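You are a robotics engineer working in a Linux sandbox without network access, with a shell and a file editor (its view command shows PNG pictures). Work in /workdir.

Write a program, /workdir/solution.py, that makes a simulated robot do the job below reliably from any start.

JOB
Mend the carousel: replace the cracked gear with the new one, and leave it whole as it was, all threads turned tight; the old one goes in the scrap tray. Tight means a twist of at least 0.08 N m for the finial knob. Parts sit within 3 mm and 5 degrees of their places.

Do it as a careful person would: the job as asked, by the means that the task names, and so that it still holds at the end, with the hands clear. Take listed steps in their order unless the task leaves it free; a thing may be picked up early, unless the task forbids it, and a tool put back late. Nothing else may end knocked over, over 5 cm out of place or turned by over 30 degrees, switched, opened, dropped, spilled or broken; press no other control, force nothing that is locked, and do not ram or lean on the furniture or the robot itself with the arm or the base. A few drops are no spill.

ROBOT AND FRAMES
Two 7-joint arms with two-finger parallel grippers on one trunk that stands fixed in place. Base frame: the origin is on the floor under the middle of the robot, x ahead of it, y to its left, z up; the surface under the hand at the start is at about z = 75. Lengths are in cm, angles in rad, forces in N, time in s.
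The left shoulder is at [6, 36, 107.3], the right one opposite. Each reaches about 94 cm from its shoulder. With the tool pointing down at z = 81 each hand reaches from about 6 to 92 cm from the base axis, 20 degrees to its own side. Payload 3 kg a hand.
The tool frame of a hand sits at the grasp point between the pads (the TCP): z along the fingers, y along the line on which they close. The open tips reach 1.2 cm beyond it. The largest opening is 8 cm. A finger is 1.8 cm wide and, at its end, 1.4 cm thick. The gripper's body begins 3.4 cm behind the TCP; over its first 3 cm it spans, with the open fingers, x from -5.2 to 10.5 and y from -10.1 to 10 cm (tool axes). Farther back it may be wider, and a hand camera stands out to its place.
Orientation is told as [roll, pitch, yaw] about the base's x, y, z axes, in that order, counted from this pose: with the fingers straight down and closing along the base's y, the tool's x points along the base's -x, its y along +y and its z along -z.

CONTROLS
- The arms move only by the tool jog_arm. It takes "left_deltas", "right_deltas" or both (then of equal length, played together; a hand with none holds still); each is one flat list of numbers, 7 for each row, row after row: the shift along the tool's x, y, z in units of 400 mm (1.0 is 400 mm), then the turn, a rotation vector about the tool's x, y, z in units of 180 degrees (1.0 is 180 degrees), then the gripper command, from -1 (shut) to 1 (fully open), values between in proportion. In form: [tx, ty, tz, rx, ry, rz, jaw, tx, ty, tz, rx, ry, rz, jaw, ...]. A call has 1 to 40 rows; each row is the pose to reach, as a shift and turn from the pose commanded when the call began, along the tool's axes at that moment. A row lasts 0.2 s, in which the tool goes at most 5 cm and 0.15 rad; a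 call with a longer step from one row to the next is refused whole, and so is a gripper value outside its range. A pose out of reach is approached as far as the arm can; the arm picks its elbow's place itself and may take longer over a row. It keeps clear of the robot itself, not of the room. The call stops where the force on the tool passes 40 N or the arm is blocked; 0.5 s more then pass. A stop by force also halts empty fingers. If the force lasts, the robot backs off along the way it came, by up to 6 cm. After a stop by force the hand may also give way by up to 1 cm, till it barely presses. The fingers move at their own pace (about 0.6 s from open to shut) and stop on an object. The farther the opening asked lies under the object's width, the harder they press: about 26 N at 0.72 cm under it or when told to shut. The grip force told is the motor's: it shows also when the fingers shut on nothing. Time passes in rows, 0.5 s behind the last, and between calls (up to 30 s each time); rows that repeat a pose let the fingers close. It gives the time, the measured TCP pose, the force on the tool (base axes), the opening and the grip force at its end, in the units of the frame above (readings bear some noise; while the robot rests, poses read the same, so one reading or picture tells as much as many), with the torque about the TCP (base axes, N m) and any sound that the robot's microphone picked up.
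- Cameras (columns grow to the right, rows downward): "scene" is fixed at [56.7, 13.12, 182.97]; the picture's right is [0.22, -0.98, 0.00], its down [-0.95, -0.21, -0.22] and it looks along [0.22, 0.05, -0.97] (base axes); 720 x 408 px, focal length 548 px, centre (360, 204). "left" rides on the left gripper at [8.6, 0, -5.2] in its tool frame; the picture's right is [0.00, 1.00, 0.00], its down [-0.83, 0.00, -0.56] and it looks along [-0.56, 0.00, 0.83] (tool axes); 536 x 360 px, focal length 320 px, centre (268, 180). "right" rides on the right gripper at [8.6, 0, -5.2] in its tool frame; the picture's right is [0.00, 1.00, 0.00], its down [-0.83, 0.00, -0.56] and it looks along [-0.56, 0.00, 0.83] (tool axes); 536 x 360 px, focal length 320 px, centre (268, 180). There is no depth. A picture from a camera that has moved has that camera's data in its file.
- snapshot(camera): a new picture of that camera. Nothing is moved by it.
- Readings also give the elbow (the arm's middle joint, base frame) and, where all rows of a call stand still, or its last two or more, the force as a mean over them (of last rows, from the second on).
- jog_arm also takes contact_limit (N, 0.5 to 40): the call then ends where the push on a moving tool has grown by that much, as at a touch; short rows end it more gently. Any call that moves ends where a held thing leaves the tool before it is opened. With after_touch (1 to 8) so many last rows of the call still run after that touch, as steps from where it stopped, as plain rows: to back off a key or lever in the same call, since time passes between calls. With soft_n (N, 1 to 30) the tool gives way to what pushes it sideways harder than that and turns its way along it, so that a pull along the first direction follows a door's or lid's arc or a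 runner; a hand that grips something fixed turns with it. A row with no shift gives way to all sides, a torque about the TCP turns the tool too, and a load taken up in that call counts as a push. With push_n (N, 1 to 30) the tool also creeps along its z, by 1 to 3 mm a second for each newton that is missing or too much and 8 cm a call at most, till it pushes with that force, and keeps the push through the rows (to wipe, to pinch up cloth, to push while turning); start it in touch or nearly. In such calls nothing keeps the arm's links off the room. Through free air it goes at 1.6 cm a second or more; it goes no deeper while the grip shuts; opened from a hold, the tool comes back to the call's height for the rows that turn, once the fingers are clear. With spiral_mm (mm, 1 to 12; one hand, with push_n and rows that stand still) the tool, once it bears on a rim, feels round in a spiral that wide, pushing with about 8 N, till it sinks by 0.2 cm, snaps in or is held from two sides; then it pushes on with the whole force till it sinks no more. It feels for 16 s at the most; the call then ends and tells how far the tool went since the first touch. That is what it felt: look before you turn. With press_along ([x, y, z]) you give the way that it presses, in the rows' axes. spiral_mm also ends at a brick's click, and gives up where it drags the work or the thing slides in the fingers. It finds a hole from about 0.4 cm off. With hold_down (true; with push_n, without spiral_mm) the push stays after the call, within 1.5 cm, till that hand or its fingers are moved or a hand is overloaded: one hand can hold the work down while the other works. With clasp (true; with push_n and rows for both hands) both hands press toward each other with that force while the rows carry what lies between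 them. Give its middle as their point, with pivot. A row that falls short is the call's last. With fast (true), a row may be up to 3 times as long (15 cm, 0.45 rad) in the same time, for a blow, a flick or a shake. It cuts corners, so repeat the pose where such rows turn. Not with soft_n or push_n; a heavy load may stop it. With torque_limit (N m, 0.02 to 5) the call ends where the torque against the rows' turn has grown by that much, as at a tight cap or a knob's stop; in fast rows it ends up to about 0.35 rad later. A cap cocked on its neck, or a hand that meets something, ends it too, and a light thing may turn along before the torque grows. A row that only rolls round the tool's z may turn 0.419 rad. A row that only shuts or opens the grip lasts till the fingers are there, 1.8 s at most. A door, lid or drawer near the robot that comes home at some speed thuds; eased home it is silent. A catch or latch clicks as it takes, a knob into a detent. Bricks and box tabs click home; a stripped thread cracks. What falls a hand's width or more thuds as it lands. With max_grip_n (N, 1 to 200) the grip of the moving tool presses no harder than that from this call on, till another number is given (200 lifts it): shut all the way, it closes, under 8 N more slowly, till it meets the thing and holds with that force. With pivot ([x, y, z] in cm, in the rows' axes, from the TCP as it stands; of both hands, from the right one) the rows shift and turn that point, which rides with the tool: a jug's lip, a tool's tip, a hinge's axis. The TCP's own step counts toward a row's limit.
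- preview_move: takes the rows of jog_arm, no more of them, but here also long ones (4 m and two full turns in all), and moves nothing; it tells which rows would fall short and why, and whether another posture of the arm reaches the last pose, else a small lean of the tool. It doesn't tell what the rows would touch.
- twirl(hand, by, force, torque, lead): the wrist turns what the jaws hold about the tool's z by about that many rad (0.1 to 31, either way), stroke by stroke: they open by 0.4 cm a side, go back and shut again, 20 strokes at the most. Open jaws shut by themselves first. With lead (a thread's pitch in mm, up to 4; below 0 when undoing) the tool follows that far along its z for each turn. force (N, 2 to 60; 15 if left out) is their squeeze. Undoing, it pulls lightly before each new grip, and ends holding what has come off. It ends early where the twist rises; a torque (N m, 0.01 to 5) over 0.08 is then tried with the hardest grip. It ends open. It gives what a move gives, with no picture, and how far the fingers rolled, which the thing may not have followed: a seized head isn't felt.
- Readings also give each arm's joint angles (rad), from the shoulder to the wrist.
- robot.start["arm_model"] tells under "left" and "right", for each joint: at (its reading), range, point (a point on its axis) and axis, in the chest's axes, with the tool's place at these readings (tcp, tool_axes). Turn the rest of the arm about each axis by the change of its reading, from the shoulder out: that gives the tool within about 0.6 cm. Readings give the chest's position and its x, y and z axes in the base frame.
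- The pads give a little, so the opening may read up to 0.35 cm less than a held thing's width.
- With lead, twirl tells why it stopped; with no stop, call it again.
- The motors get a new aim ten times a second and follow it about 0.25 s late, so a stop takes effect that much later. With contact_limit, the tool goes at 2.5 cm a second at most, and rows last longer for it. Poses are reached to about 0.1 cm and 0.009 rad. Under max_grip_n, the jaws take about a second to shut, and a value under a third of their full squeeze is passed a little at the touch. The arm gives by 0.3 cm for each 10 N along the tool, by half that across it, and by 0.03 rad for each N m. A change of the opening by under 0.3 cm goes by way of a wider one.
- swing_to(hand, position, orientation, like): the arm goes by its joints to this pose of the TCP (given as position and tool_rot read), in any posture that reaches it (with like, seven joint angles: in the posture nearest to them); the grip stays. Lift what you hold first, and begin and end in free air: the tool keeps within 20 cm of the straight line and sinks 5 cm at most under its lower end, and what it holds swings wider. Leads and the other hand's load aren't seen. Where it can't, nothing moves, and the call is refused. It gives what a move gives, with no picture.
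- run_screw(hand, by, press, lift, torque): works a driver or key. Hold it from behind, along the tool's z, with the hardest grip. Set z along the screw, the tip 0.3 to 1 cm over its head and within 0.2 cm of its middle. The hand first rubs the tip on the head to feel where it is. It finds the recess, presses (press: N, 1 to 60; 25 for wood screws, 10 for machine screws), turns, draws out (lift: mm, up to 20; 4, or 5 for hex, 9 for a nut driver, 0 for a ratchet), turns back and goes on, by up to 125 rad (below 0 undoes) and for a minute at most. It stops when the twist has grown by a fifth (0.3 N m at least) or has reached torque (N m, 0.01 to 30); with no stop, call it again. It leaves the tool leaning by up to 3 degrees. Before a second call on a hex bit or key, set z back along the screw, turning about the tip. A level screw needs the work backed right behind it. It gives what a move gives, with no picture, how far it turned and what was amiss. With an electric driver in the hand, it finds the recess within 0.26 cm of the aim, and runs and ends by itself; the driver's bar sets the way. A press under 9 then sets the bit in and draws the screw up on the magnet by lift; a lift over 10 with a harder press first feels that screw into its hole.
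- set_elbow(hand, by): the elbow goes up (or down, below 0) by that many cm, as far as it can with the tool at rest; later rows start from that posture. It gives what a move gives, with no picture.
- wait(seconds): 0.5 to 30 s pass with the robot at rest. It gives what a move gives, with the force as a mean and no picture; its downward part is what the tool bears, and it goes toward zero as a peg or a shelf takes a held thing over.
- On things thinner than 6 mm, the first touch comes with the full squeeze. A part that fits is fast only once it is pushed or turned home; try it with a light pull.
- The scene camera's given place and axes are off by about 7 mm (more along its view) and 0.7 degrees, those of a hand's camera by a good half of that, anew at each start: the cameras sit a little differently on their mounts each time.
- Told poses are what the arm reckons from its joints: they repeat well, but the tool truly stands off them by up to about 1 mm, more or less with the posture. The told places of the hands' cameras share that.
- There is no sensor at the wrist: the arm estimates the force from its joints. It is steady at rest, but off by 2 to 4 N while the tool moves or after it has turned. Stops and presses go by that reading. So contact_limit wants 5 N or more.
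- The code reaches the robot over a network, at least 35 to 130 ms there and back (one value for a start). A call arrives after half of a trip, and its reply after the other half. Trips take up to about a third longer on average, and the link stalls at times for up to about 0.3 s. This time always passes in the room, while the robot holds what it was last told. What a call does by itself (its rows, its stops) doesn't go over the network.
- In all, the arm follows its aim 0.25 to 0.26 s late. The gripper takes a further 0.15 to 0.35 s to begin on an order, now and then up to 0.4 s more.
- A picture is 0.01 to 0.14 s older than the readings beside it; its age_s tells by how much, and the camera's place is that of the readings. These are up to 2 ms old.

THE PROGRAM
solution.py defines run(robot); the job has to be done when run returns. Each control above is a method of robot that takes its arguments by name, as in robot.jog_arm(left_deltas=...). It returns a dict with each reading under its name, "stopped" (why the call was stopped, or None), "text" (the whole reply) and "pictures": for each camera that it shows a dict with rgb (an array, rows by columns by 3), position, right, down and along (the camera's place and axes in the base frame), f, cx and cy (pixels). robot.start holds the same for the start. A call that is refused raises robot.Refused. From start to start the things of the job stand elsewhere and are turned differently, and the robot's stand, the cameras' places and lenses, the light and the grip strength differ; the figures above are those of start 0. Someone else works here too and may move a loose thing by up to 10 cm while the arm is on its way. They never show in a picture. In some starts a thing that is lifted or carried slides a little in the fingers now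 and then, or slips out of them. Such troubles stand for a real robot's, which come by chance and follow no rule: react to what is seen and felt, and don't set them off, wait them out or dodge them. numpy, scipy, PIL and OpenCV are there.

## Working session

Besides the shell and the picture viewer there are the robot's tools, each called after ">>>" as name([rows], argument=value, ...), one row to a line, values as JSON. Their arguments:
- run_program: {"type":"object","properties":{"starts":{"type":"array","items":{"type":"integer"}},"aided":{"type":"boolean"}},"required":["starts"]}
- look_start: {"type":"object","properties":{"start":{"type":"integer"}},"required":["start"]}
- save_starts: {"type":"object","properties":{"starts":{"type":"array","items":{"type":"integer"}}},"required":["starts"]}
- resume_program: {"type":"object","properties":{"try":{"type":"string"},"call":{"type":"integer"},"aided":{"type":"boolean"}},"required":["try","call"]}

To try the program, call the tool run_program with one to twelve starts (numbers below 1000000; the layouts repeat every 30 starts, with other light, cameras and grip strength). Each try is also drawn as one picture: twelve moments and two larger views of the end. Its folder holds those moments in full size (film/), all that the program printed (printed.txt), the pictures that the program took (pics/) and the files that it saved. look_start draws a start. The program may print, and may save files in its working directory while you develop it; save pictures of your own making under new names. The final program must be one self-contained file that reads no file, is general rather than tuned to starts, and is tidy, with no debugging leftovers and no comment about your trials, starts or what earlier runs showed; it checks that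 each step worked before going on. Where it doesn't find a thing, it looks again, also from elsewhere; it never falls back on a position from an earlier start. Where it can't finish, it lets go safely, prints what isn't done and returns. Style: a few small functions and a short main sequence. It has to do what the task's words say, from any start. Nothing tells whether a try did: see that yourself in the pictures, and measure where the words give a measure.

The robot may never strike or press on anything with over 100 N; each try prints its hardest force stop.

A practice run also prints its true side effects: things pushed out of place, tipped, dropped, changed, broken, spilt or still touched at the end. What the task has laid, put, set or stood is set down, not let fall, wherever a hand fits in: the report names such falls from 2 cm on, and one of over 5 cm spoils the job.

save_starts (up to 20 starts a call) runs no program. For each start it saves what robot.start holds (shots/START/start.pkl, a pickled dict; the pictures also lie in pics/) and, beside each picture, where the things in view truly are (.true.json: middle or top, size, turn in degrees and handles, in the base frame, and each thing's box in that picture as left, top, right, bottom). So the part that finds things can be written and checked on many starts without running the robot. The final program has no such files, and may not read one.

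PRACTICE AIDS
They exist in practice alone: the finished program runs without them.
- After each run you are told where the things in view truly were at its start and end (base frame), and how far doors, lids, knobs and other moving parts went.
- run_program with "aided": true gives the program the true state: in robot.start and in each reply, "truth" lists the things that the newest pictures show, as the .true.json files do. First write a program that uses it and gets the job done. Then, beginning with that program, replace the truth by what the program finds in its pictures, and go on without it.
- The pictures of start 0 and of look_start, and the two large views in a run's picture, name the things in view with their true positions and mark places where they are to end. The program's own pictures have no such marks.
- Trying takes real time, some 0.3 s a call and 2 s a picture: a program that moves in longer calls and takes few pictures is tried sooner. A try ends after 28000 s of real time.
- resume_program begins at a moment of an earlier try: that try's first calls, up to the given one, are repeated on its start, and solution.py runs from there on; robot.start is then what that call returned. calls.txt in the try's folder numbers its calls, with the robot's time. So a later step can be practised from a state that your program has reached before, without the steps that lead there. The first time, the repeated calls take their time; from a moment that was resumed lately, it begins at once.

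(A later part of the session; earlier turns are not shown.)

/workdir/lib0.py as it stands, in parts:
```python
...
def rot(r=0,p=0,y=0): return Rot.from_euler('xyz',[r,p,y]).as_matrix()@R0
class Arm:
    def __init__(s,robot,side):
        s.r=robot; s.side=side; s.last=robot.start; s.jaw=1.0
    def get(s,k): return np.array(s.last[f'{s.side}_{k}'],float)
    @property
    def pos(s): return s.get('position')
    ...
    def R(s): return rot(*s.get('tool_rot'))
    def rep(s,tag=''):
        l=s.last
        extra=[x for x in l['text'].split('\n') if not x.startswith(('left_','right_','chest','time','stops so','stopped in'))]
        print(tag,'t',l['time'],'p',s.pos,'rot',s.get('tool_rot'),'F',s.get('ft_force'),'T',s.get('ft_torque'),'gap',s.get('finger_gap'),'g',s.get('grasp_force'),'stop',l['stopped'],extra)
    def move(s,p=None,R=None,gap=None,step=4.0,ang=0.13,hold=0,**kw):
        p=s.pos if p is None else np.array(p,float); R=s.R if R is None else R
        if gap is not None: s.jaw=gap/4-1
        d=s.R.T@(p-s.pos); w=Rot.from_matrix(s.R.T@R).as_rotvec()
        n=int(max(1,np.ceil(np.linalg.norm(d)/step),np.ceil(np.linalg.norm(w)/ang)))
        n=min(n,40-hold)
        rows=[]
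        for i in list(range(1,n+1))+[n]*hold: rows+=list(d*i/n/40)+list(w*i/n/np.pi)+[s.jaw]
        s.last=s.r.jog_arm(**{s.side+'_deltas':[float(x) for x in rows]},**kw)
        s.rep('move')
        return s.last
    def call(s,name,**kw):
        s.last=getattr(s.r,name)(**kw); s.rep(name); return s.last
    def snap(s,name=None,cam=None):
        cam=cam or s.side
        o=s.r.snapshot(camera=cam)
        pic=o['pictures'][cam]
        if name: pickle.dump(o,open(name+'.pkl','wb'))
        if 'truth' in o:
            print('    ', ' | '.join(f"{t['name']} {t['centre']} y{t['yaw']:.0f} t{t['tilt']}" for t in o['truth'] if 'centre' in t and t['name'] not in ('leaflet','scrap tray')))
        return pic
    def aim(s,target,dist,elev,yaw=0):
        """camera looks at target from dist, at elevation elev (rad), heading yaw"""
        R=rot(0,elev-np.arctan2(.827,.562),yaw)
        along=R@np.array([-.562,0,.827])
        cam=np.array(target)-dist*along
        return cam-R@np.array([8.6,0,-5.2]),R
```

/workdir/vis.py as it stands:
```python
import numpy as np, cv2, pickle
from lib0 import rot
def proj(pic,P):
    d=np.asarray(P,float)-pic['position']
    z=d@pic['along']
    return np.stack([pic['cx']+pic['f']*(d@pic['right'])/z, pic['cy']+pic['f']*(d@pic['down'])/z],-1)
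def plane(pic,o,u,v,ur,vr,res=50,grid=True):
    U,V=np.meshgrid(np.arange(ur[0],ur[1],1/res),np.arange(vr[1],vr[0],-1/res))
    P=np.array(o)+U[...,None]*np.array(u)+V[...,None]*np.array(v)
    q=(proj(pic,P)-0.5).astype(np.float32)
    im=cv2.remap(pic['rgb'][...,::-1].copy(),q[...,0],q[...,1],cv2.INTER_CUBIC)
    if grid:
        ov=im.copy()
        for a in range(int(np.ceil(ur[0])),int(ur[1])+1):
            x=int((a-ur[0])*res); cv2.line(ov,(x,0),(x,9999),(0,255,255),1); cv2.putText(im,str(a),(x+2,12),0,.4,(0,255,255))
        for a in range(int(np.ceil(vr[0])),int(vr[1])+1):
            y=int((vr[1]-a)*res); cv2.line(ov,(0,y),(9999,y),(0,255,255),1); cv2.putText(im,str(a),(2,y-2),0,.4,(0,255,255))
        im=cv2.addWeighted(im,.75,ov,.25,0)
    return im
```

View /workdir/pics/a.png

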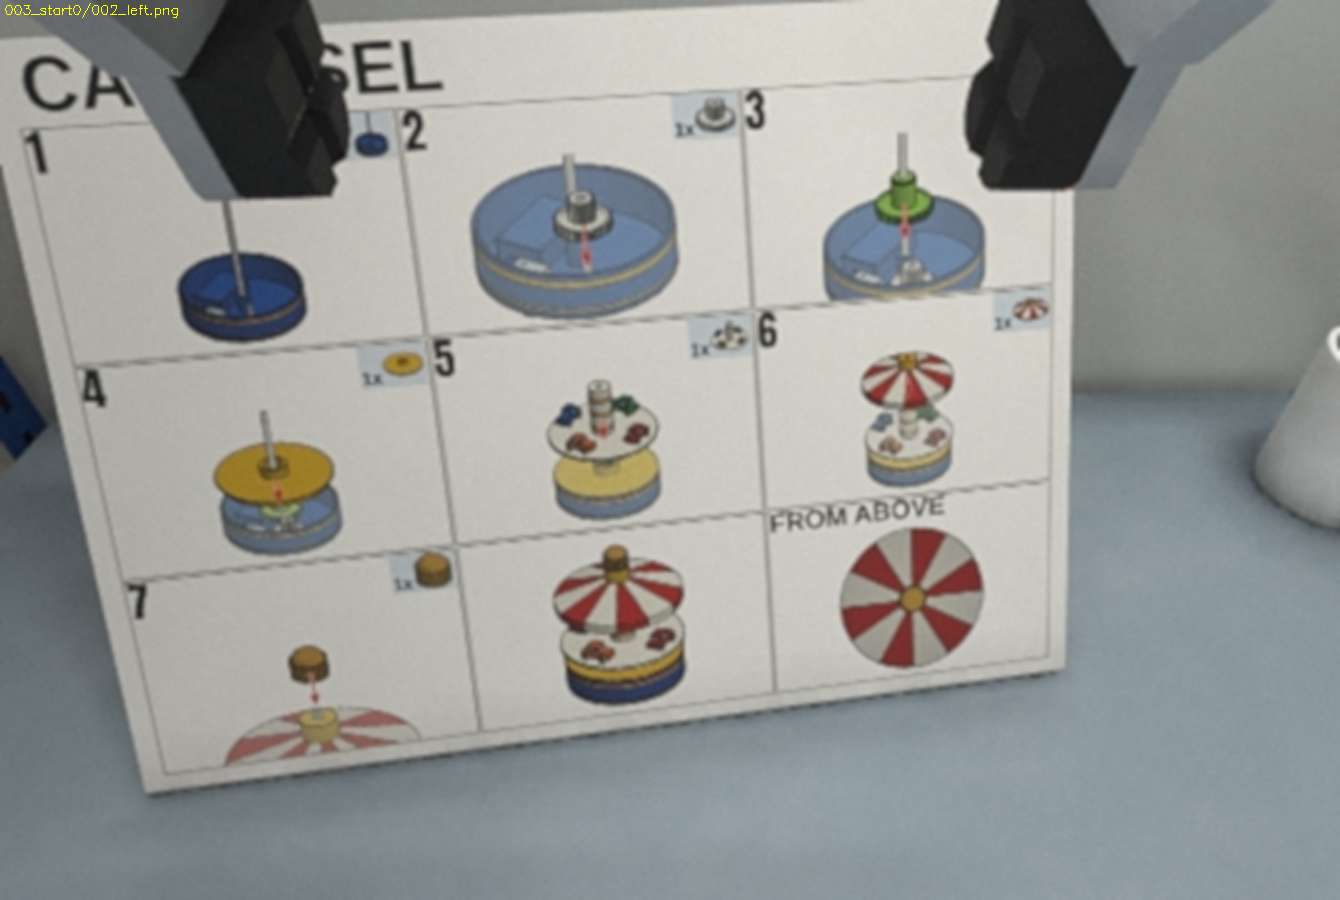

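View /workdir/pics/b.png

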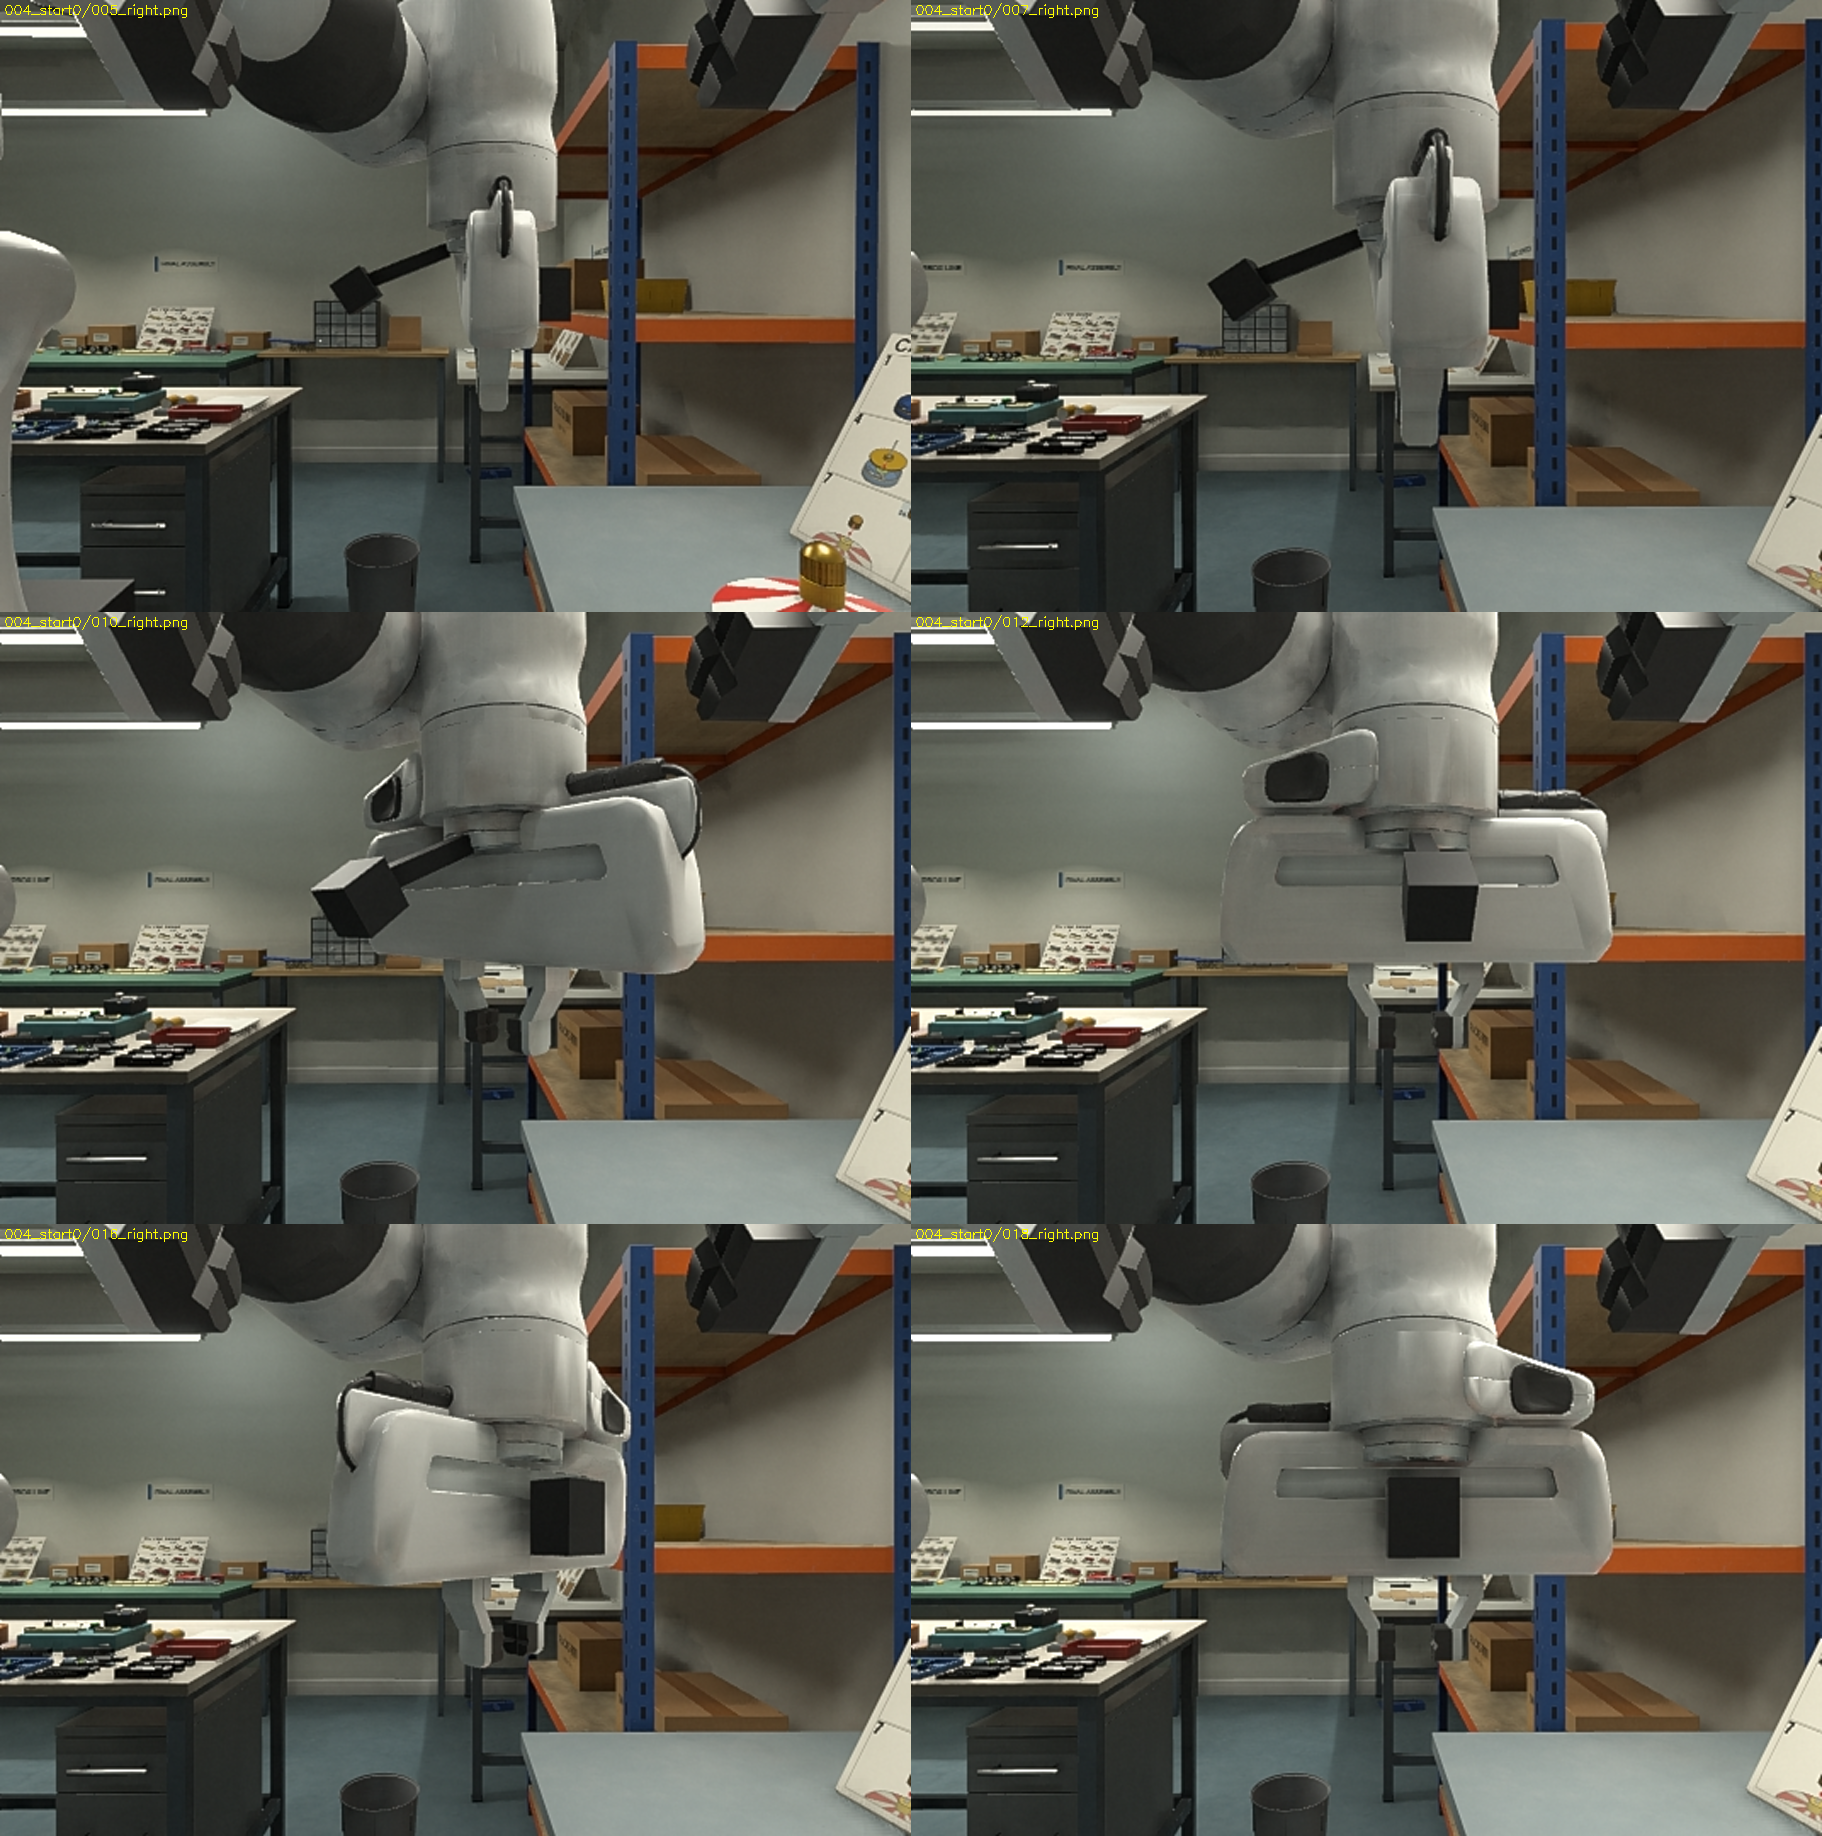

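```bash
cd /workdir; python3 -c "
from vis import *
o=pickle.load(open('runs/004_start0/h1.pkl','rb'));print(o.keys(),o['text']);R=rot()
a=plane(o['pictures']['right'],[55.03,25.08,99.98],R[:,0],-R[:,2],(-7,12),(-2,16),36)
o=pickle.load(open('runs/004_start0/h5.pkl','rb'));R=rot(0,0,-1.571)
b=plane(o['pictures']['right'],[54.94,24.96,99.99],R[:,1],-R[:,2],(-11,11),(-2,16),36)
a=np.hstack([a,b])
im=o['pictures']['right']['rgb'][::-1,::-1,::-1]
z=np.hstack([im[:70,50:170],im[:70,370:490]])
z=(255*(z/255.)**0.5).astype(np.uint8)
cv2.imwrite('pics/a.png',np.vstack([a,cv2.resize(z,(a.shape[1],430),interpolation=cv2.INTER_CUBIC)]))
" && echo ok
```

```text
dict_keys(['stopped', 'text', 'taken', 'truth', 'pictures']) taken
ok
```

View /workdir/pics/a.png

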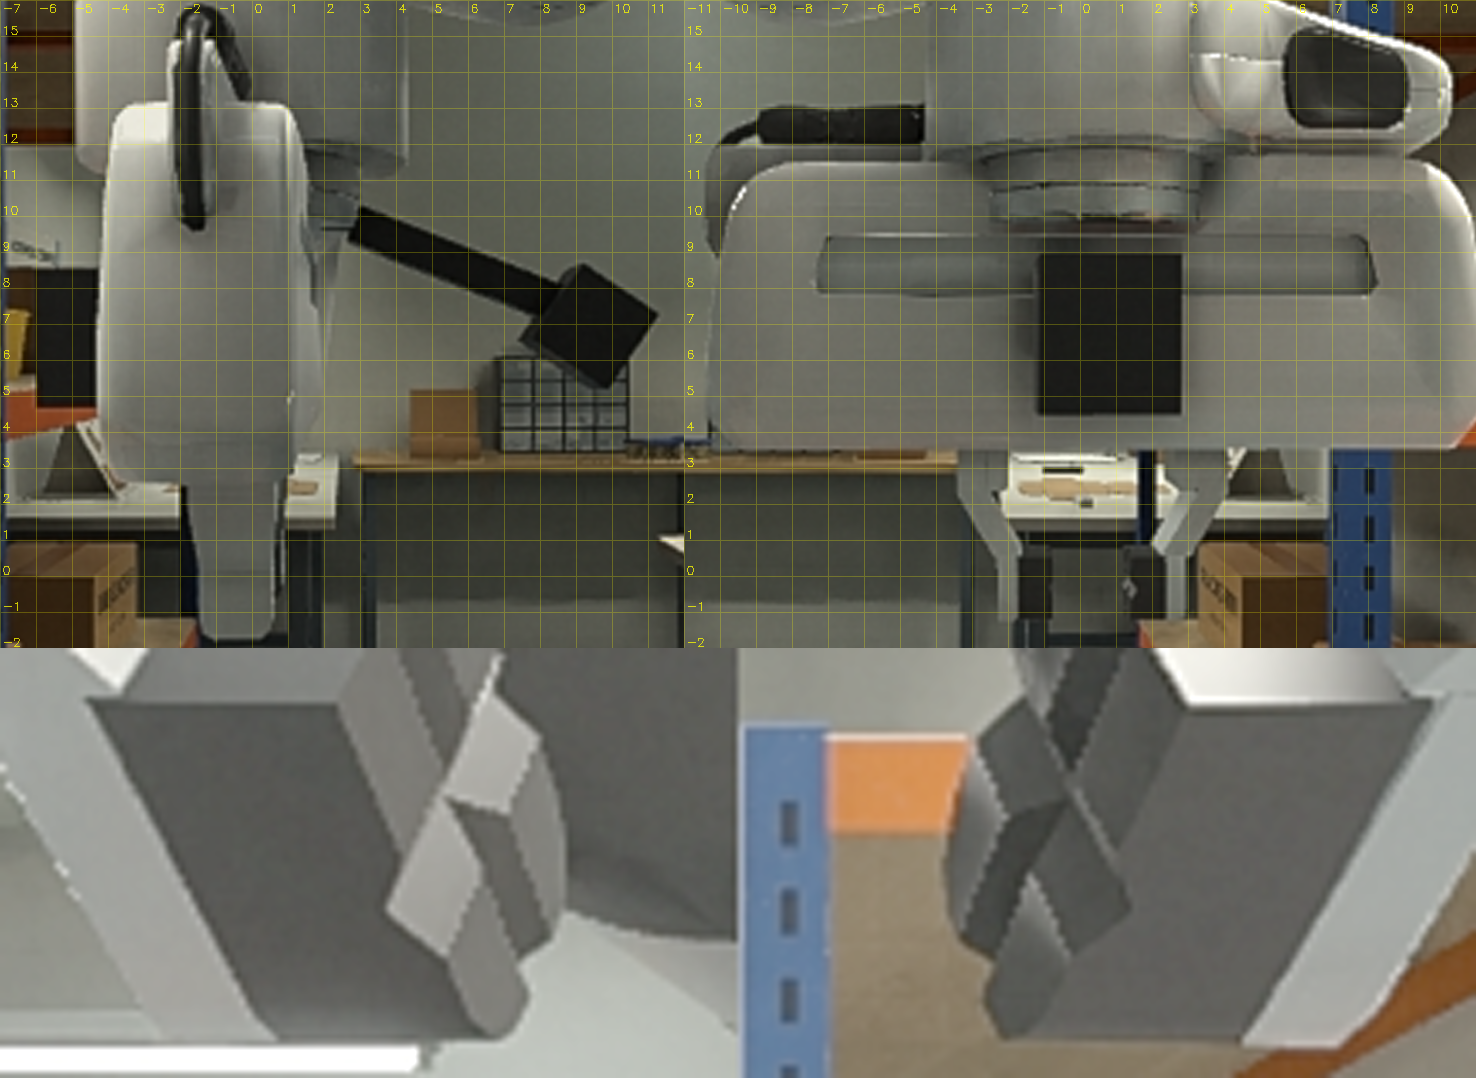

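```bash
cd /workdir; tail -5 runs/004_start0/calls.txt; python3 - <<'E'
s=open('lib0.py').read()
s=s.replace("s.jaw=1.0\n","s.jaw=1.0; s.sync()\n    def sync(s): s.cp=s.pos; s.cR=s.R\n")
s=s.replace("p=s.pos if p is None else np.array(p,float); R=s.R if R is None else R","p=s.cp if p is None else np.array(p,float); R=s.cR if R is None else R")
s=s.replace("d=s.R.T@(p-s.pos); w=Rot.from_matrix(s.R.T@R).as_rotvec()","d=s.cR.T@(p-s.cp); w=Rot.from_matrix(s.cR.T@R).as_rotvec()")
s=s.replace("        s.rep('move')\n","        s.cp,s.cR=p,R\n        s.rep('move '+str(p.round(2)))\n        if s.last['stopped'] or 'push_n' in kw or 'soft_n' in kw or 'out of reach' in s.last['text']: s.sync()\n")
s=s.replace("s.rep(name); return","s.rep(name); s.sync(); return")
s=s.replace("('left_','right_',","('left_','right_','left joints','right joints',")
s=s.replace("        if name: pickle","        o['pos']=s.pos; o['R']=s.R; o['gap']=s.get('finger_gap')\n        if name: pickle")
open('lib0.py','w').write(s)
E
cat lib0.py > solution.py; cat >> solution.py <<'E'
def run(robot):
    L=Arm(robot,'left'); Rr=Arm(robot,'right')
    C=np.array([75.5,21.3,0]); Z=np.array([0,0,1.])
    p,R=Rr.aim(C+86*Z,24,0.25,np.pi/2)
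    Rr.move([72,-12,105],rot(0,0,np.pi/2))
    Rr.move(p,R); Rr.snap('r0')
    for i in range(4):
        o=L.call('twirl',hand='left',by=-31,force=15,lead=-1.0); Rr.snap(f'k{i}')
        if o['left_grasp_force']>3: break
    L.jaw=-1
    L.move(L.pos+3*Z); Rr.snap('r1')
    L.move(C+96*Z,rot()); L.snap('l1')
    def park(x,y,z):
        L.move([x,y,L.cp[2]]); L.move([x,y,z+0.6]); L.move([x,y,z-0.6],contact_limit=5,step=0.1); L.snap(); L.move(gap=4,hold=3); L.move([x,y,z+5]); L.snap(); L.move([x,y,100])
    park(80,39,76.3)
    L.move(C+96*Z); L.move(C+88.5*Z); L.snap('l2'); L.move(gap=0,hold=4); L.snap('l3');
    L.move(C+90*Z,contact_limit=8);Rr.snap('r2'); L.move(C+99*Z,step=1);Rr.snap('r3'); L.snap('l4')
    park(85,55,79.1)
    L.move(C+96*Z); L.move(C+86.2*Z,contact_limit=6); L.snap('l5'); Rr.snap('r4'); L.move(gap=0,hold=4); L.snap('l6');
    L.move(C+88*Z,contact_limit=8);Rr.snap('r5'); L.move(C+100*Z,step=1);Rr.snap('r6'); L.snap('l7')
    park(70,52,81.5)
    L.move(C+92*Z); L.snap('l8'); Rr.snap('r7')
E
```

```text
20 30.4 s snapshot
21 93.8 s twirl
22 93.9 s snapshot
23 94.9 s jog_arm
24 95.0 s snapshot
```

>>> resume_program(try="004_start0", call=21, aided=true)

```text
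start 0: the program ran to its end; ended at 304 s after 59 calls; force stops 0; side effects: none; picture: runs/005_start0/film.png
truly, at the start (base frame, cm): carousel base middle [75.5, 21.3, 82.2], turned -57.0 degrees; base lid middle [75.5, 21.3, 78.6], turned -57.0 degrees; car platform middle [75.5, 21.3, 82.8], turned -57.0 degrees; striped canopy middle [75.5, 21.3, 86.5], turned -57.0 degrees; new gear middle [70.8, 35.1, 75.9], turned -169.0 degrees; finial knob middle [75.5, 21.3, 89.8], turned -57.0 degrees; scrap tray top [81.7, -6.0, 75.4], turned -65.0 degrees; scrap tray middle [81.7, -6.0, 76.5], turned -65.0 degrees
truly, at the end (base frame, cm): carousel base middle [75.6, 21.4, 82.2], turned -51.0 degrees; green drive gear middle [75.7, 21.4, 78.4], turned -50.0 degrees; base lid middle [75.6, 21.4, 78.6], turned -51.0 degrees; car platform middle [70.2, 52.1, 78.1], turned -52.0 degrees; striped canopy middle [84.5, 54.3, 77.1], turned -52.0 degrees; new gear middle [70.8, 35.1, 75.9], turned -169.0 degrees; finial knob middle [80.0, 39.0, 76.1], turned 66.0 degrees; scrap tray middle [81.7, -6.0, 76.5], turned -65.0 degrees; leaflet middle [108.9, 39.0, 88.3], turned -83.0 degrees; mug middle [115.5, -5.0, 79.7], turned -50.0 degrees
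52. 100.] t 292.9 p [69.99 52.   99.97] rot [-0.001 -0.004  0.002] F [-0.4  0.8 -1.9] T [-0.02 -0.02 -0.1 ] gap 2.32 g 26.3 stop None []
move [70.  52.  82.1] t 294.5 p [70.12 52.11 82.19] rot [ 0.002 -0.007  0.004] F [-0.6  0.4 -1.8] T [-0.04  0.01 -0.12] gap 2.32 g 26.3 stop None []
move [70.  52.  80.9] t 297.2 p [70.04 52.11 81.44] rot [-0.002 -0.005  0.004] F [-0.4  0.4  0.8] T [-0.02 -0.07  0.05] gap 2.32 g 26.0 stop stopped in row 10 (left hand): the force on the tool changed by as much as was asked; the commanded pose now lies on the row's line, as far along as the tool got []
     carousel base [75.6, 21.4, 82.2] y-51 t0 | green drive gear [75.7, 21.4, 78.4] y-50 t0 | base lid [75.6, 21.4, 78.6] y-51 t0 | car platform [70.2, 52.1, 78.1] y-52 t0 | striped canopy [84.5, 54.3, 77.1] y-52 t0 | new gear [70.8, 35.1, 75.9] y-169 t0 | finial knob [80.0, 39.0, 76.1] y66 t0 | mug [115.5, -5.0, 79.7] y-50 t0
move [70.04 52.11 81.44] t 298.9 p [70.04 52.12 81.44] rot [-0.002 -0.005  0.004] F [-0.6  0.3  0.6] T [ 0.02 -0.09  0.07] gap 4.03 g 0.0 stop None []
move [70.  52.  86.5] t 299.9 p [69.95 52.   86.44] rot [ 0.    -0.005  0.004] F [-0.7 -0.5 -0.5] T [ 0.14 -0.24 -0.01] gap 4.03 g 0.0 stop None []
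     carousel base [75.6, 21.4, 82.2] y-51 t0 | green drive gear [75.7, 21.4, 78.4] y-50 t0 | base lid [75.6, 21.4, 78.6] y-51 t0 | car platform [70.2, 52.1, 78.1] y-52 t0 | striped canopy [84.5, 54.3, 77.1] y-52 t0 | new gear [70.8, 35.1, 75.9] y-169 t0 | finial knob [80.0, 39.0, 76.1] y66 t0 | mug [115.5, -5.0, 79.7] y-50 t0
move [ 70.  52. 100.] t 301.3 p [69.97 51.87 99.94] rot [-0.002 -0.005  0.004] F [0.5 0.6 0.5] T [ 0.07  0.03 -0.03] gap 4.03 g 0.0 stop None []
move [75.5 21.3 92. ] t 303.7 p [75.44 21.22 91.93] rot [ 0.002 -0.004  0.004] F [-0.2 -0.6  0.9] T [ 0.12 -0.03  0.15] gap 4.03 g 0.1 stop None []
     carousel base [75.6, 21.4, 82.2] y-51 t0 | green drive gear [75.7, 21.4, 78.4] y-50 t0 | base lid [75.6, 21.4, 78.6] y-51 t0 | car platform [70.2, 52.1, 78.1] y-52 t0 | striped canopy [84.5, 54.3, 77.1] y-52 t0 | new gear [70.8, 35.1, 75.9] y-169 t0 | finial knob [80.0, 39.0, 76.1] y66 t0 | mug [115.5, -5.0, 79.7] y-50 t0
     carousel base [75.6, 21.4, 82.2] y-51 t0 | green drive gear [75.7, 21.4, 78.4] y-50 t0 | base lid [75.6, 21.4, 78.6] y-51 t0 | car platform [70.2, 52.1, 78.1] y-52 t0 | striped canopy [84.5, 54.3, 77.1] y-52 t0 | new gear [70.8, 35.1, 75.9] y-169 t0 | finial knob [80.0, 39.0, 76.1] y66 t0 | mug [115.5, -5.0, 79.7] y-50 t0
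```

```bash
cd /workdir; grep -v "^    " runs/005_start0/printed.txt | cut -c1-230 | head -26; grep -o "finial knob[^|]*" runs/005_start0/printed.txt | head -6; python3 -c "
import pickle
for t in pickle.load(open('runs/005_start0/r7.pkl','rb'))['truth']:
    if 'gear' in t['name']: print(t)
"; cat > pm.py <<'E'
import sys, cv2, numpy as np, pickle
# usage: pm.py dir scale cols names...   (name or name:x0,y0,w,h crop in flipped image)
d,sc,cols=sys.argv[1],float(sys.argv[2]),int(sys.argv[3])
ims=[]
for f in sys.argv[4:]:
    n,*c=f.split(':')
    o=pickle.load(open(f'{d}/{n}.pkl','rb')); k,pic=list(o['pictures'].items())[0]
    im=pic['rgb'][...,::-1]
    if pic['down'][2]>0: im=im[::-1,::-1]
    if c: x,y,w=map(int,c[0].split(',')); im=im[y:y+int(w*360/536),x:x+w]
    im=cv2.resize(im,(int(536*sc),int(360*sc)),interpolation=cv2.INTER_CUBIC if sc>=1 or c else cv2.INTER_AREA)
    cv2.putText(im,n,(4,14),0,0.5,(0,255,255),1)
    ims.append(im)
while len(ims)%cols: ims.append(ims[0]*0)
cv2.imwrite('pics/a.png',np.vstack([np.hstack(ims[i:i+cols]) for i in range(0,len(ims),cols)]))
E
python3 pm.py runs/005_start0 1.0 3 r1 l1 l3 r3 l4 l5 r6 l8 r7
```

```text
move [ 72. -12. 105.] t 97.0 p [ 71.99 -12.02 104.99] rot [-0.002 -0.002  1.574] F [ 1.  -0.9  2.7] T [0.05 0.05 0.56] gap 8.01 g 0.1 stop None []
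move [75.5   7.94 93.74] t 98.9 p [75.49  7.87 93.73] rot [ 0.    -0.721  1.569] F [1.  1.4 3.4] T [-0.34  0.12  0.77] gap 8.01 g 0.0 stop None []
twirl t 174.3 p [75.62 21.47 90.62] rot [ 0.009 -0.007  1.752] F [-1.   2.5  1.2] T [-0.21 -0.41  0.18] gap 3.75 g 0.0 stop None ['fingers rolled: -15.708', 'strokes: 6']
twirl t 243.2 p [75.61 21.41 91.27] rot [ 0.007  0.01  -0.161] F [-0.3  0.7 -1.3] T [-0.07  0.09  0.07] gap 2.32 g 25.8 stop it has come off its thread and is still held ['fingers rolled: -10.647', 'strokes: 6', 'stopped: it has c
move [75.61 21.41 94.27] t 244.3 p [75.6  21.41 94.3 ] rot [ 0.007  0.01  -0.161] F [-0.2  0.2 -0.5] T [-0.06  0.09  0.02] gap 2.32 g 25.6 stop None []
move [75.5 21.3 96. ] t 245.3 p [75.49 21.24 95.99] rot [ 0.004  0.002 -0.003] F [ 0.7  0.2 -0.3] T [0.06 0.11 0.02] gap 2.32 g 26.1 stop None []
move [80. 39. 96.] t 247.0 p [79.97 38.99 95.95] rot [-0.005  0.     0.003] F [ 0.4 -0.9  1. ] T [0.08 0.04 0.07] gap 2.32 g 25.4 stop None []
move [80.  39.  76.9] t 248.6 p [79.94 39.01 76.95] rot [-0.004 -0.003  0.003] F [1.5 0.4 0.6] T [-0.09  0.24 -0.1 ] gap 2.32 g 25.8 stop None []
move [80.  39.  75.7] t 250.9 p [79.91 39.04 76.45] rot [-0.003  0.     0.003] F [-0.4 -0.6  0.1] T [ 0.07 -0.16  0.06] gap 2.32 g 25.8 stop stopped in row 9 (left hand): the force on the tool changed by as much as was asked; the 
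move [79.91 39.04 76.45] t 252.8 p [79.91 39.04 76.45] rot [-0.003  0.     0.003] F [-0.2 -0.7  0.2] T [ 0.06 -0.14  0.1 ] gap 4.03 g 0.0 stop None []
move [80.  39.  81.3] t 253.8 p [80.01 38.92 81.24] rot [-0.003  0.     0.003] F [-0.1 -0.6 -1.4] T [ 0.05 -0.21  0.18] gap 4.03 g 0.2 stop None []
move [ 80.  39. 100.] t 255.5 p [79.98 38.92 99.94] rot [-0.003  0.     0.003] F [ 0.5 -1.1 -0.9] T [ 0.17 -0.01  0.21] gap 4.03 g 0.2 stop None []
move [75.5 21.3 96. ] t 257.2 p [75.47 21.18 95.91] rot [-0.002  0.     0.003] F [-1.7 -0.2  0.1] T [-0.09 -0.1   0.04] gap 4.03 g 0.1 stop None []
move [75.5 21.3 88.5] t 258.2 p [75.56 21.23 88.53] rot [-0.003  0.     0.003] F [-1.5 -0.6 -0.5] T [-0.1  -0.27  0.07] gap 4.03 g 0.1 stop None []
move [75.5 21.3 88.5] t 260.5 p [75.57 21.28 88.48] rot [-0.003  0.     0.003] F [-2.3  1.5 -0.7] T [ 0.11 -0.27  0.11] gap 2.32 g 26.2 stop None []
move [75.5 21.3 90. ] t 261.8 p [75.56 21.28 89.98] rot [-0.003  0.     0.003] F [ 1.7  0.7 -0.6] T [-0.03  0.13 -0.02] gap 2.32 g 25.9 stop None []
move [75.5 21.3 99. ] t 264.3 p [75.53 21.23 98.97] rot [-0.003  0.     0.003] F [1.2 1.5 0. ] T [-0.13  0.21  0.12] gap 2.32 g 25.5 stop None []
move [85. 55. 99.] t 267.1 p [84.06 51.86 98.97] rot [-0.003  0.     0.003] F [ 1.2 -0.3 -0.7] T [-0.01  0.16 -0.11] gap 2.32 g 25.7 stop None ['left hand out of reach, approached as far as the arm can: row 9 (row 9: the arm is st
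move [85.  55.  79.7] t 268.6 p [84.55 54.31 83.58] rot [-0.002 -0.002  0.003] F [ 1.4 -0.5 -1. ] T [-0.09  0.12  0.06] gap 2.32 g 25.2 stop None ['left hand out of reach, approached as far as the arm can: row 5 (row 5: the arm is
move [85.  55.  78.5] t 272.4 p [84.53 54.48 81.68] rot [-0.001 -0.005  0.003] F [0.  0.8 0.8] T [ 0.01 -0.03  0.02] gap 2.32 g 26.4 stop None ['left hand out of reach, approached as far as the arm can: row 16 (row 16: the arm is 
move [84.53 54.48 81.68] t 274.3 p [84.53 54.49 81.7 ] rot [-0.001 -0.005  0.003] F [0.1 0.6 1. ] T [ 0.04 -0.03  0.02] gap 4.03 g 0.2 stop None []
move [85.  55.  84.1] t 275.1 p [84.44 54.69 82.43] rot [-0.001 -0.005  0.003] F [-0.4  0.6  0.8] T [ 0.01 -0.05 -0.06] gap 4.03 g 0.1 stop None ['left hand out of reach, approached as far as the arm can: row 1 (row 1: the arm is 
move [ 85.  55. 100.] t 276.4 p [84.48 54.69 90.69] rot [-0.001 -0.004  0.003] F [0.  2.6 1.5] T [-0.16  0.05 -0.08] gap 4.03 g 0.0 stop None ['left hand out of reach, approached as far as the arm can: row 3 (row 3: the arm is str
move [75.5 21.3 96. ] t 279.2 p [75.45 21.39 95.9 ] rot [ 0.    -0.005  0.005] F [-0.2  1.3  1.4] T [ 0.09 -0.06  0.04] gap 4.03 g 0.1 stop None []
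move [75.5 21.3 86.2] t 283.7 p [75.51 21.36 86.16] rot [-0.001 -0.005  0.003] F [0.5 0.4 1.2] T [-0.2   0.01  0.03] gap 4.03 g 0.1 stop None []
move [75.5 21.3 86.2] t 285.9 p [75.51 21.36 86.15] rot [-0.001 -0.005  0.003] F [0.4 0.3 1.1] T [-0.25  0.02  0.09] gap 2.32 g 26.2 stop None []
finial knob [75.5, 21.3, 90.0] y13 t0 
finial knob [75.6, 21.5, 90.2] y-167 t0 
finial knob [75.7, 21.4, 90.9] y57 t1 
finial knob [75.7, 21.4, 93.9] y57 t1 
finial knob [75.6, 21.2, 95.6] y66 t1 
finial knob [80.0, 39.0, 76.1] y66 t0 
{'name': 'green drive gear', 'centre': [75.7, 21.4, 78.4], 'size': [3.9, 3.9, 2.6], 'yaw': -50.0, 'tilt': 0, 'foot_top_z': [77.2, 79.7]}
{'name': 'new gear', 'centre': [70.8, 35.1, 75.9], 'size': [3.1, 3.1, 1.8], 'yaw': -169.0, 'tilt': 0, 'foot_top_z': [75.0, 76.8]}
```

View /workdir/pics/a.png

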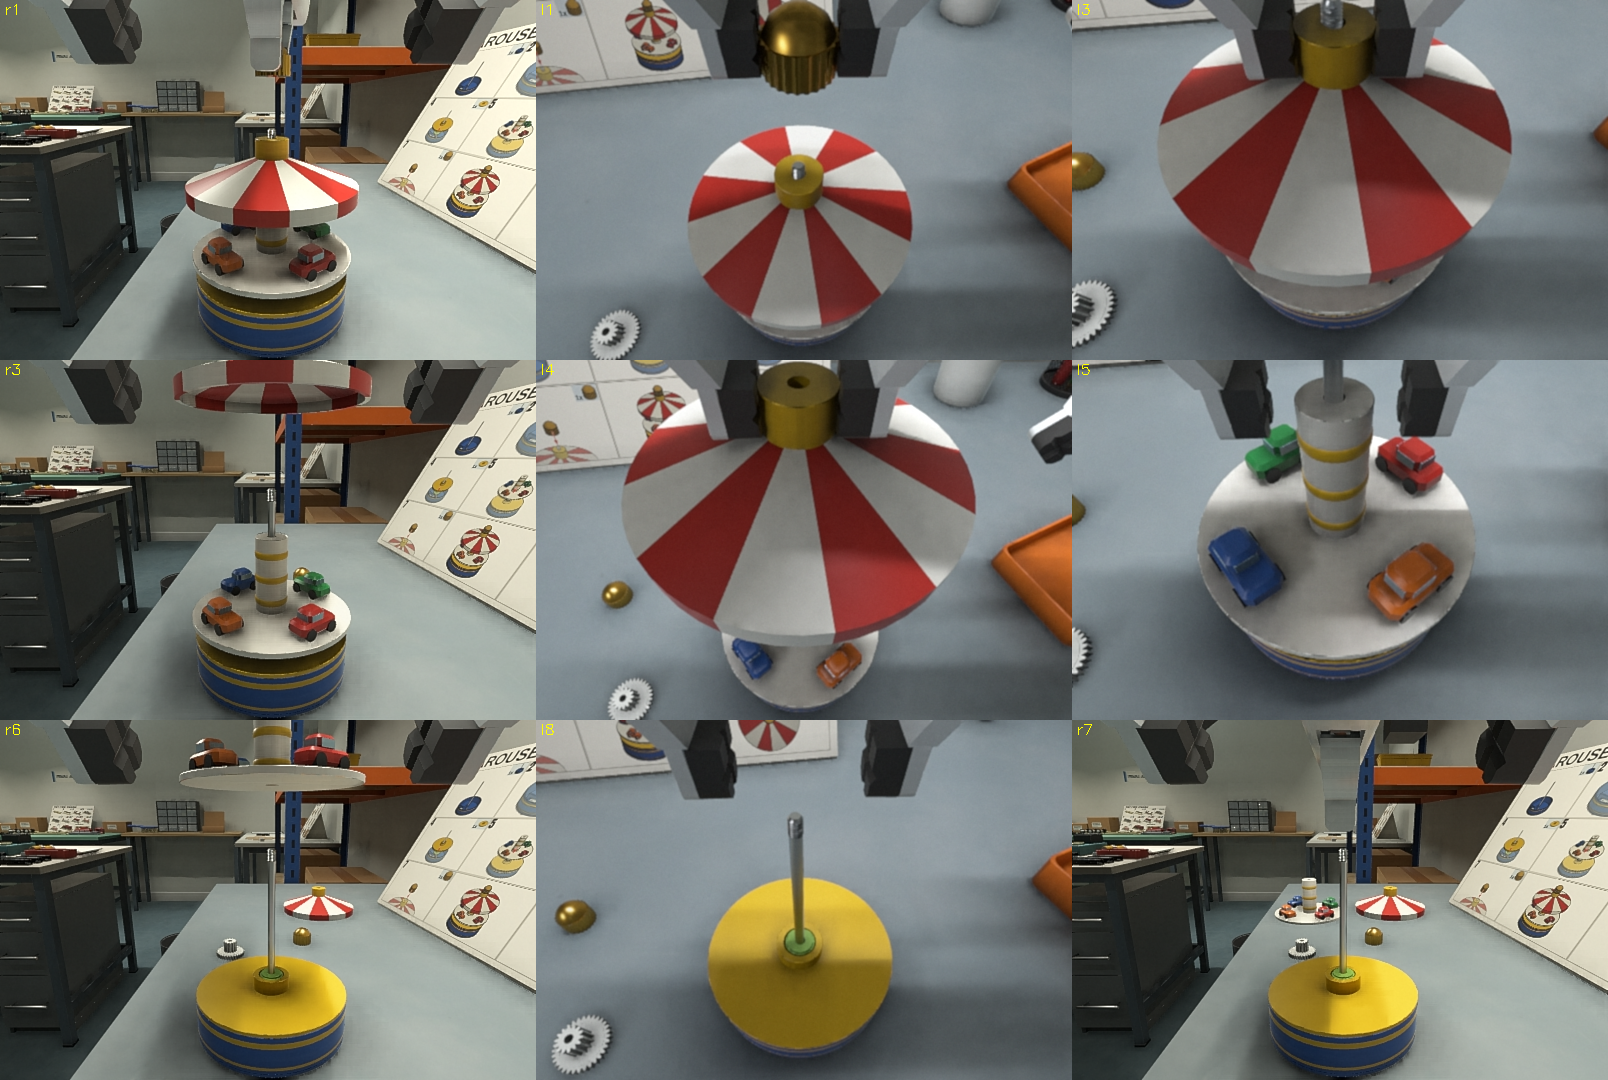

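```bash
cd /workdir; cat lib0.py > solution.py; cat >> solution.py <<'E'
def run(robot):
    L=Arm(robot,'left'); Rr=Arm(robot,'right')
    C=np.array([75.62,21.4,0]); Z=np.array([0,0,1.]); X=np.array([1.,0,0])
    L.move(C+98*Z,rot(0,0,-1.6),gap=4)
    RB=rot(0,np.radians(42),-np.pi)
    L.move(C+96*Z,RB); L.snap('a0')
    L.move(C+86*Z-1.0*X,RB); L.snap('a1'); Rr.snap('b1')
    L.move(C+82*Z-0.2*X,RB,contact_limit=5);
    L.move(C+79.5*Z-0.2*X,RB,contact_limit=5,step=0.1); L.snap('a2'); Rr.snap('b2')
    z=L.pos[2]+0.15
    L.move(C+z*Z-0.2*X,RB)
    L.move(gap=0,hold=3); L.snap('a3')
    L.move(C+(z+1.5)*Z-0.2*X,step=0.15,contact_limit=12); L.snap('a4'); Rr.snap('b4')
    L.move(C+94*Z-0.2*X,step=1); L.snap('a5'); Rr.snap('b5')
    def park(x,y,z):
        L.move([x,y,L.cp[2]]); L.move([x,y,z+0.6]); L.move([x,y,z-0.6],contact_limit=5,step=0.1); L.snap(); L.move(gap=4,hold=3); L.move([x,y,z+5]); L.snap(); L.move([x,y,94])
    park(90,24,z-2.6)
    L.move(C+92*Z-2*X); L.snap('a6'); Rr.snap('b6')
    L.move(C+83*Z-2*X); L.snap('a7')
    L.move(C+79.9*Z-0.2*X,contact_limit=5); L.snap('a8'); Rr.snap('b8')
    L.move(gap=0,hold=3); L.snap('a9')
    L.move(C+81.5*Z-0.2*X,step=0.15,contact_limit=12); L.snap('a10'); Rr.snap('b10')
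    L.move(C+94*Z-0.2*X,step=1); L.snap('a11'); Rr.snap('b11')
    park(88,37,77.7)
    L.move(C+92*Z-2*X); L.snap('a12'); Rr.snap('b12')
    L.move(C+83*Z-2*X); L.snap('a13')
E
```

```text
(no output)
```

>>> resume_program(try="005_start0", call=57, aided=true)

```text
start 0: the program ran to its end; ended at 336 s after 56 calls; force stops 0; side effects: none; picture: runs/006_start0/film.png
truly, at the start (base frame, cm): carousel base middle [75.5, 21.3, 82.2], turned -57.0 degrees; base lid middle [75.5, 21.3, 78.6], turned -57.0 degrees; car platform middle [75.5, 21.3, 82.8], turned -57.0 degrees; striped canopy middle [75.5, 21.3, 86.5], turned -57.0 degrees; new gear middle [70.8, 35.1, 75.9], turned -169.0 degrees; finial knob middle [75.5, 21.3, 89.8], turned -57.0 degrees; scrap tray top [81.7, -6.0, 75.4], turned -65.0 degrees; scrap tray middle [81.7, -6.0, 76.5], turned -65.0 degrees
truly, at the end (base frame, cm): carousel base middle [75.6, 21.4, 82.2], turned -51.0 degrees; green drive gear middle [75.6, 21.4, 78.4], turned -50.0 degrees; base lid middle [88.3, 36.9, 76.0], turned -51.0 degrees; car platform middle [90.3, 24.3, 78.1], turned -50.0 degrees; striped canopy middle [84.5, 54.3, 77.1], turned -52.0 degrees; new gear middle [70.8, 35.1, 75.9], turned -169.0 degrees; finial knob middle [80.0, 39.0, 76.1], turned 66.0 degrees; cracked gear middle [75.3, 18.7, 76.9], turned -51.0 degrees; leaflet middle [108.9, 39.0, 88.3], turned -83.0 degrees; mug middle [115.5, -5.0, 79.7], turned -50.0 degrees
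6.0] y-51 t0 | car platform [90.3, 24.3, 78.1] y-50 t0 | striped canopy [84.5, 54.3, 77.1] y-52 t0 | new gear [70.8, 35.1, 75.9] y-169 t0 | finial knob [80.0, 39.0, 76.1] y66 t0 | cracked gear [75.3, 18.7, 76.9] y-51 t0 | mug [115.5, -5.0, 79.7] y-50 t0
move [88.02 36.96 77.41] t 329.9 p [88.03 36.95 77.41] rot [ 0.     0.733 -3.136] F [-0.1  0.1 -0.3] T [ 0.05 -0.11 -0.07] gap 4.0 g 0.0 stop None []
move [88.  37.  82.7] t 331.0 p [88.02 37.04 82.66] rot [ 0.     0.733 -3.136] F [-0.2  0.6  0. ] T [ 0.02 -0.04 -0.15] gap 4.0 g 0.1 stop None []
     carousel base [75.6, 21.4, 82.2] y-51 t0 | green drive gear [75.6, 21.4, 78.4] y-50 t0 | base lid [88.3, 36.9, 76.0] y-51 t0 | car platform [90.3, 24.3, 78.1] y-50 t0 | striped canopy [84.5, 54.3, 77.1] y-52 t0 | new gear [70.8, 35.1, 75.9] y-169 t0 | finial knob [80.0, 39.0, 76.1] y66 t0 | cracked gear [75.3, 18.7, 76.9] y-51 t0 | mug [115.5, -5.0, 79.7] y-50 t0
move [88. 37. 94.] t 332.3 p [88.01 37.1  93.87] rot [-2.000e-03  7.280e-01 -3.137e+00] F [ 0.4  0.2 -0.1] T [-0.01  0.1  -0.05] gap 4.0 g 0.0 stop None []
move [73.62 21.4  92.  ] t 334.2 p [73.64 21.43 92.08] rot [ 2.000e-03  7.300e-01 -3.136e+00] F [0.9 1.1 0. ] T [ 0.01 -0.09 -0.12] gap 4.0 g 0.0 stop None []
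     carousel base [75.6, 21.4, 82.2] y-51 t0 | green drive gear [75.6, 21.4, 78.4] y-50 t0 | base lid [88.3, 36.9, 76.0] y-51 t0 | car platform [90.3, 24.3, 78.1] y-50 t0 | striped canopy [84.5, 54.3, 77.1] y-52 t0 | new gear [70.8, 35.1, 75.9] y-169 t0 | finial knob [80.0, 39.0, 76.1] y66 t0 | cracked gear [75.3, 18.7, 76.9] y-51 t0 | mug [115.5, -5.0, 79.7] y-50 t0
     carousel base [75.6, 21.4, 82.2] y-51 t0 | green drive gear [75.6, 21.4, 78.4] y-50 t0 | base lid [88.3, 36.9, 76.0] y-51 t0 | car platform [90.3, 24.3, 78.1] y-50 t0 | striped canopy [84.5, 54.3, 77.1] y-52 t0 | new gear [70.8, 35.1, 75.9] y-169 t0 | finial knob [80.0, 39.0, 76.1] y66 t0 | cracked gear [75.3, 18.7, 76.9] y-51 t0 | mug [115.5, -5.0, 79.7] y-50 t0
move [73.62 21.4  83.  ] t 335.8 p [73.69 21.4  83.07] rot [ 0.     0.73  -3.136] F [ 0.6  0.5 -0.7] T [-0.01 -0.03  0.02] gap 4.0 g 0.0 stop None []
     carousel base [75.6, 21.4, 82.2] y-51 t0 | green drive gear [75.6, 21.4, 78.4] y-50 t0 | base lid [88.3, 36.9, 76.0] y-51 t0 | car platform [90.3, 24.3, 78.1] y-50 t0 | striped canopy [84.5, 54.3, 77.1] y-52 t0 | new gear [70.8, 35.1, 75.9] y-169 t0 | finial knob [80.0, 39.0, 76.1] y66 t0 | cracked gear [75.3, 18.7, 76.9] y-51 t0 | mug [115.5, -5.0, 79.7] y-50 t0
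```

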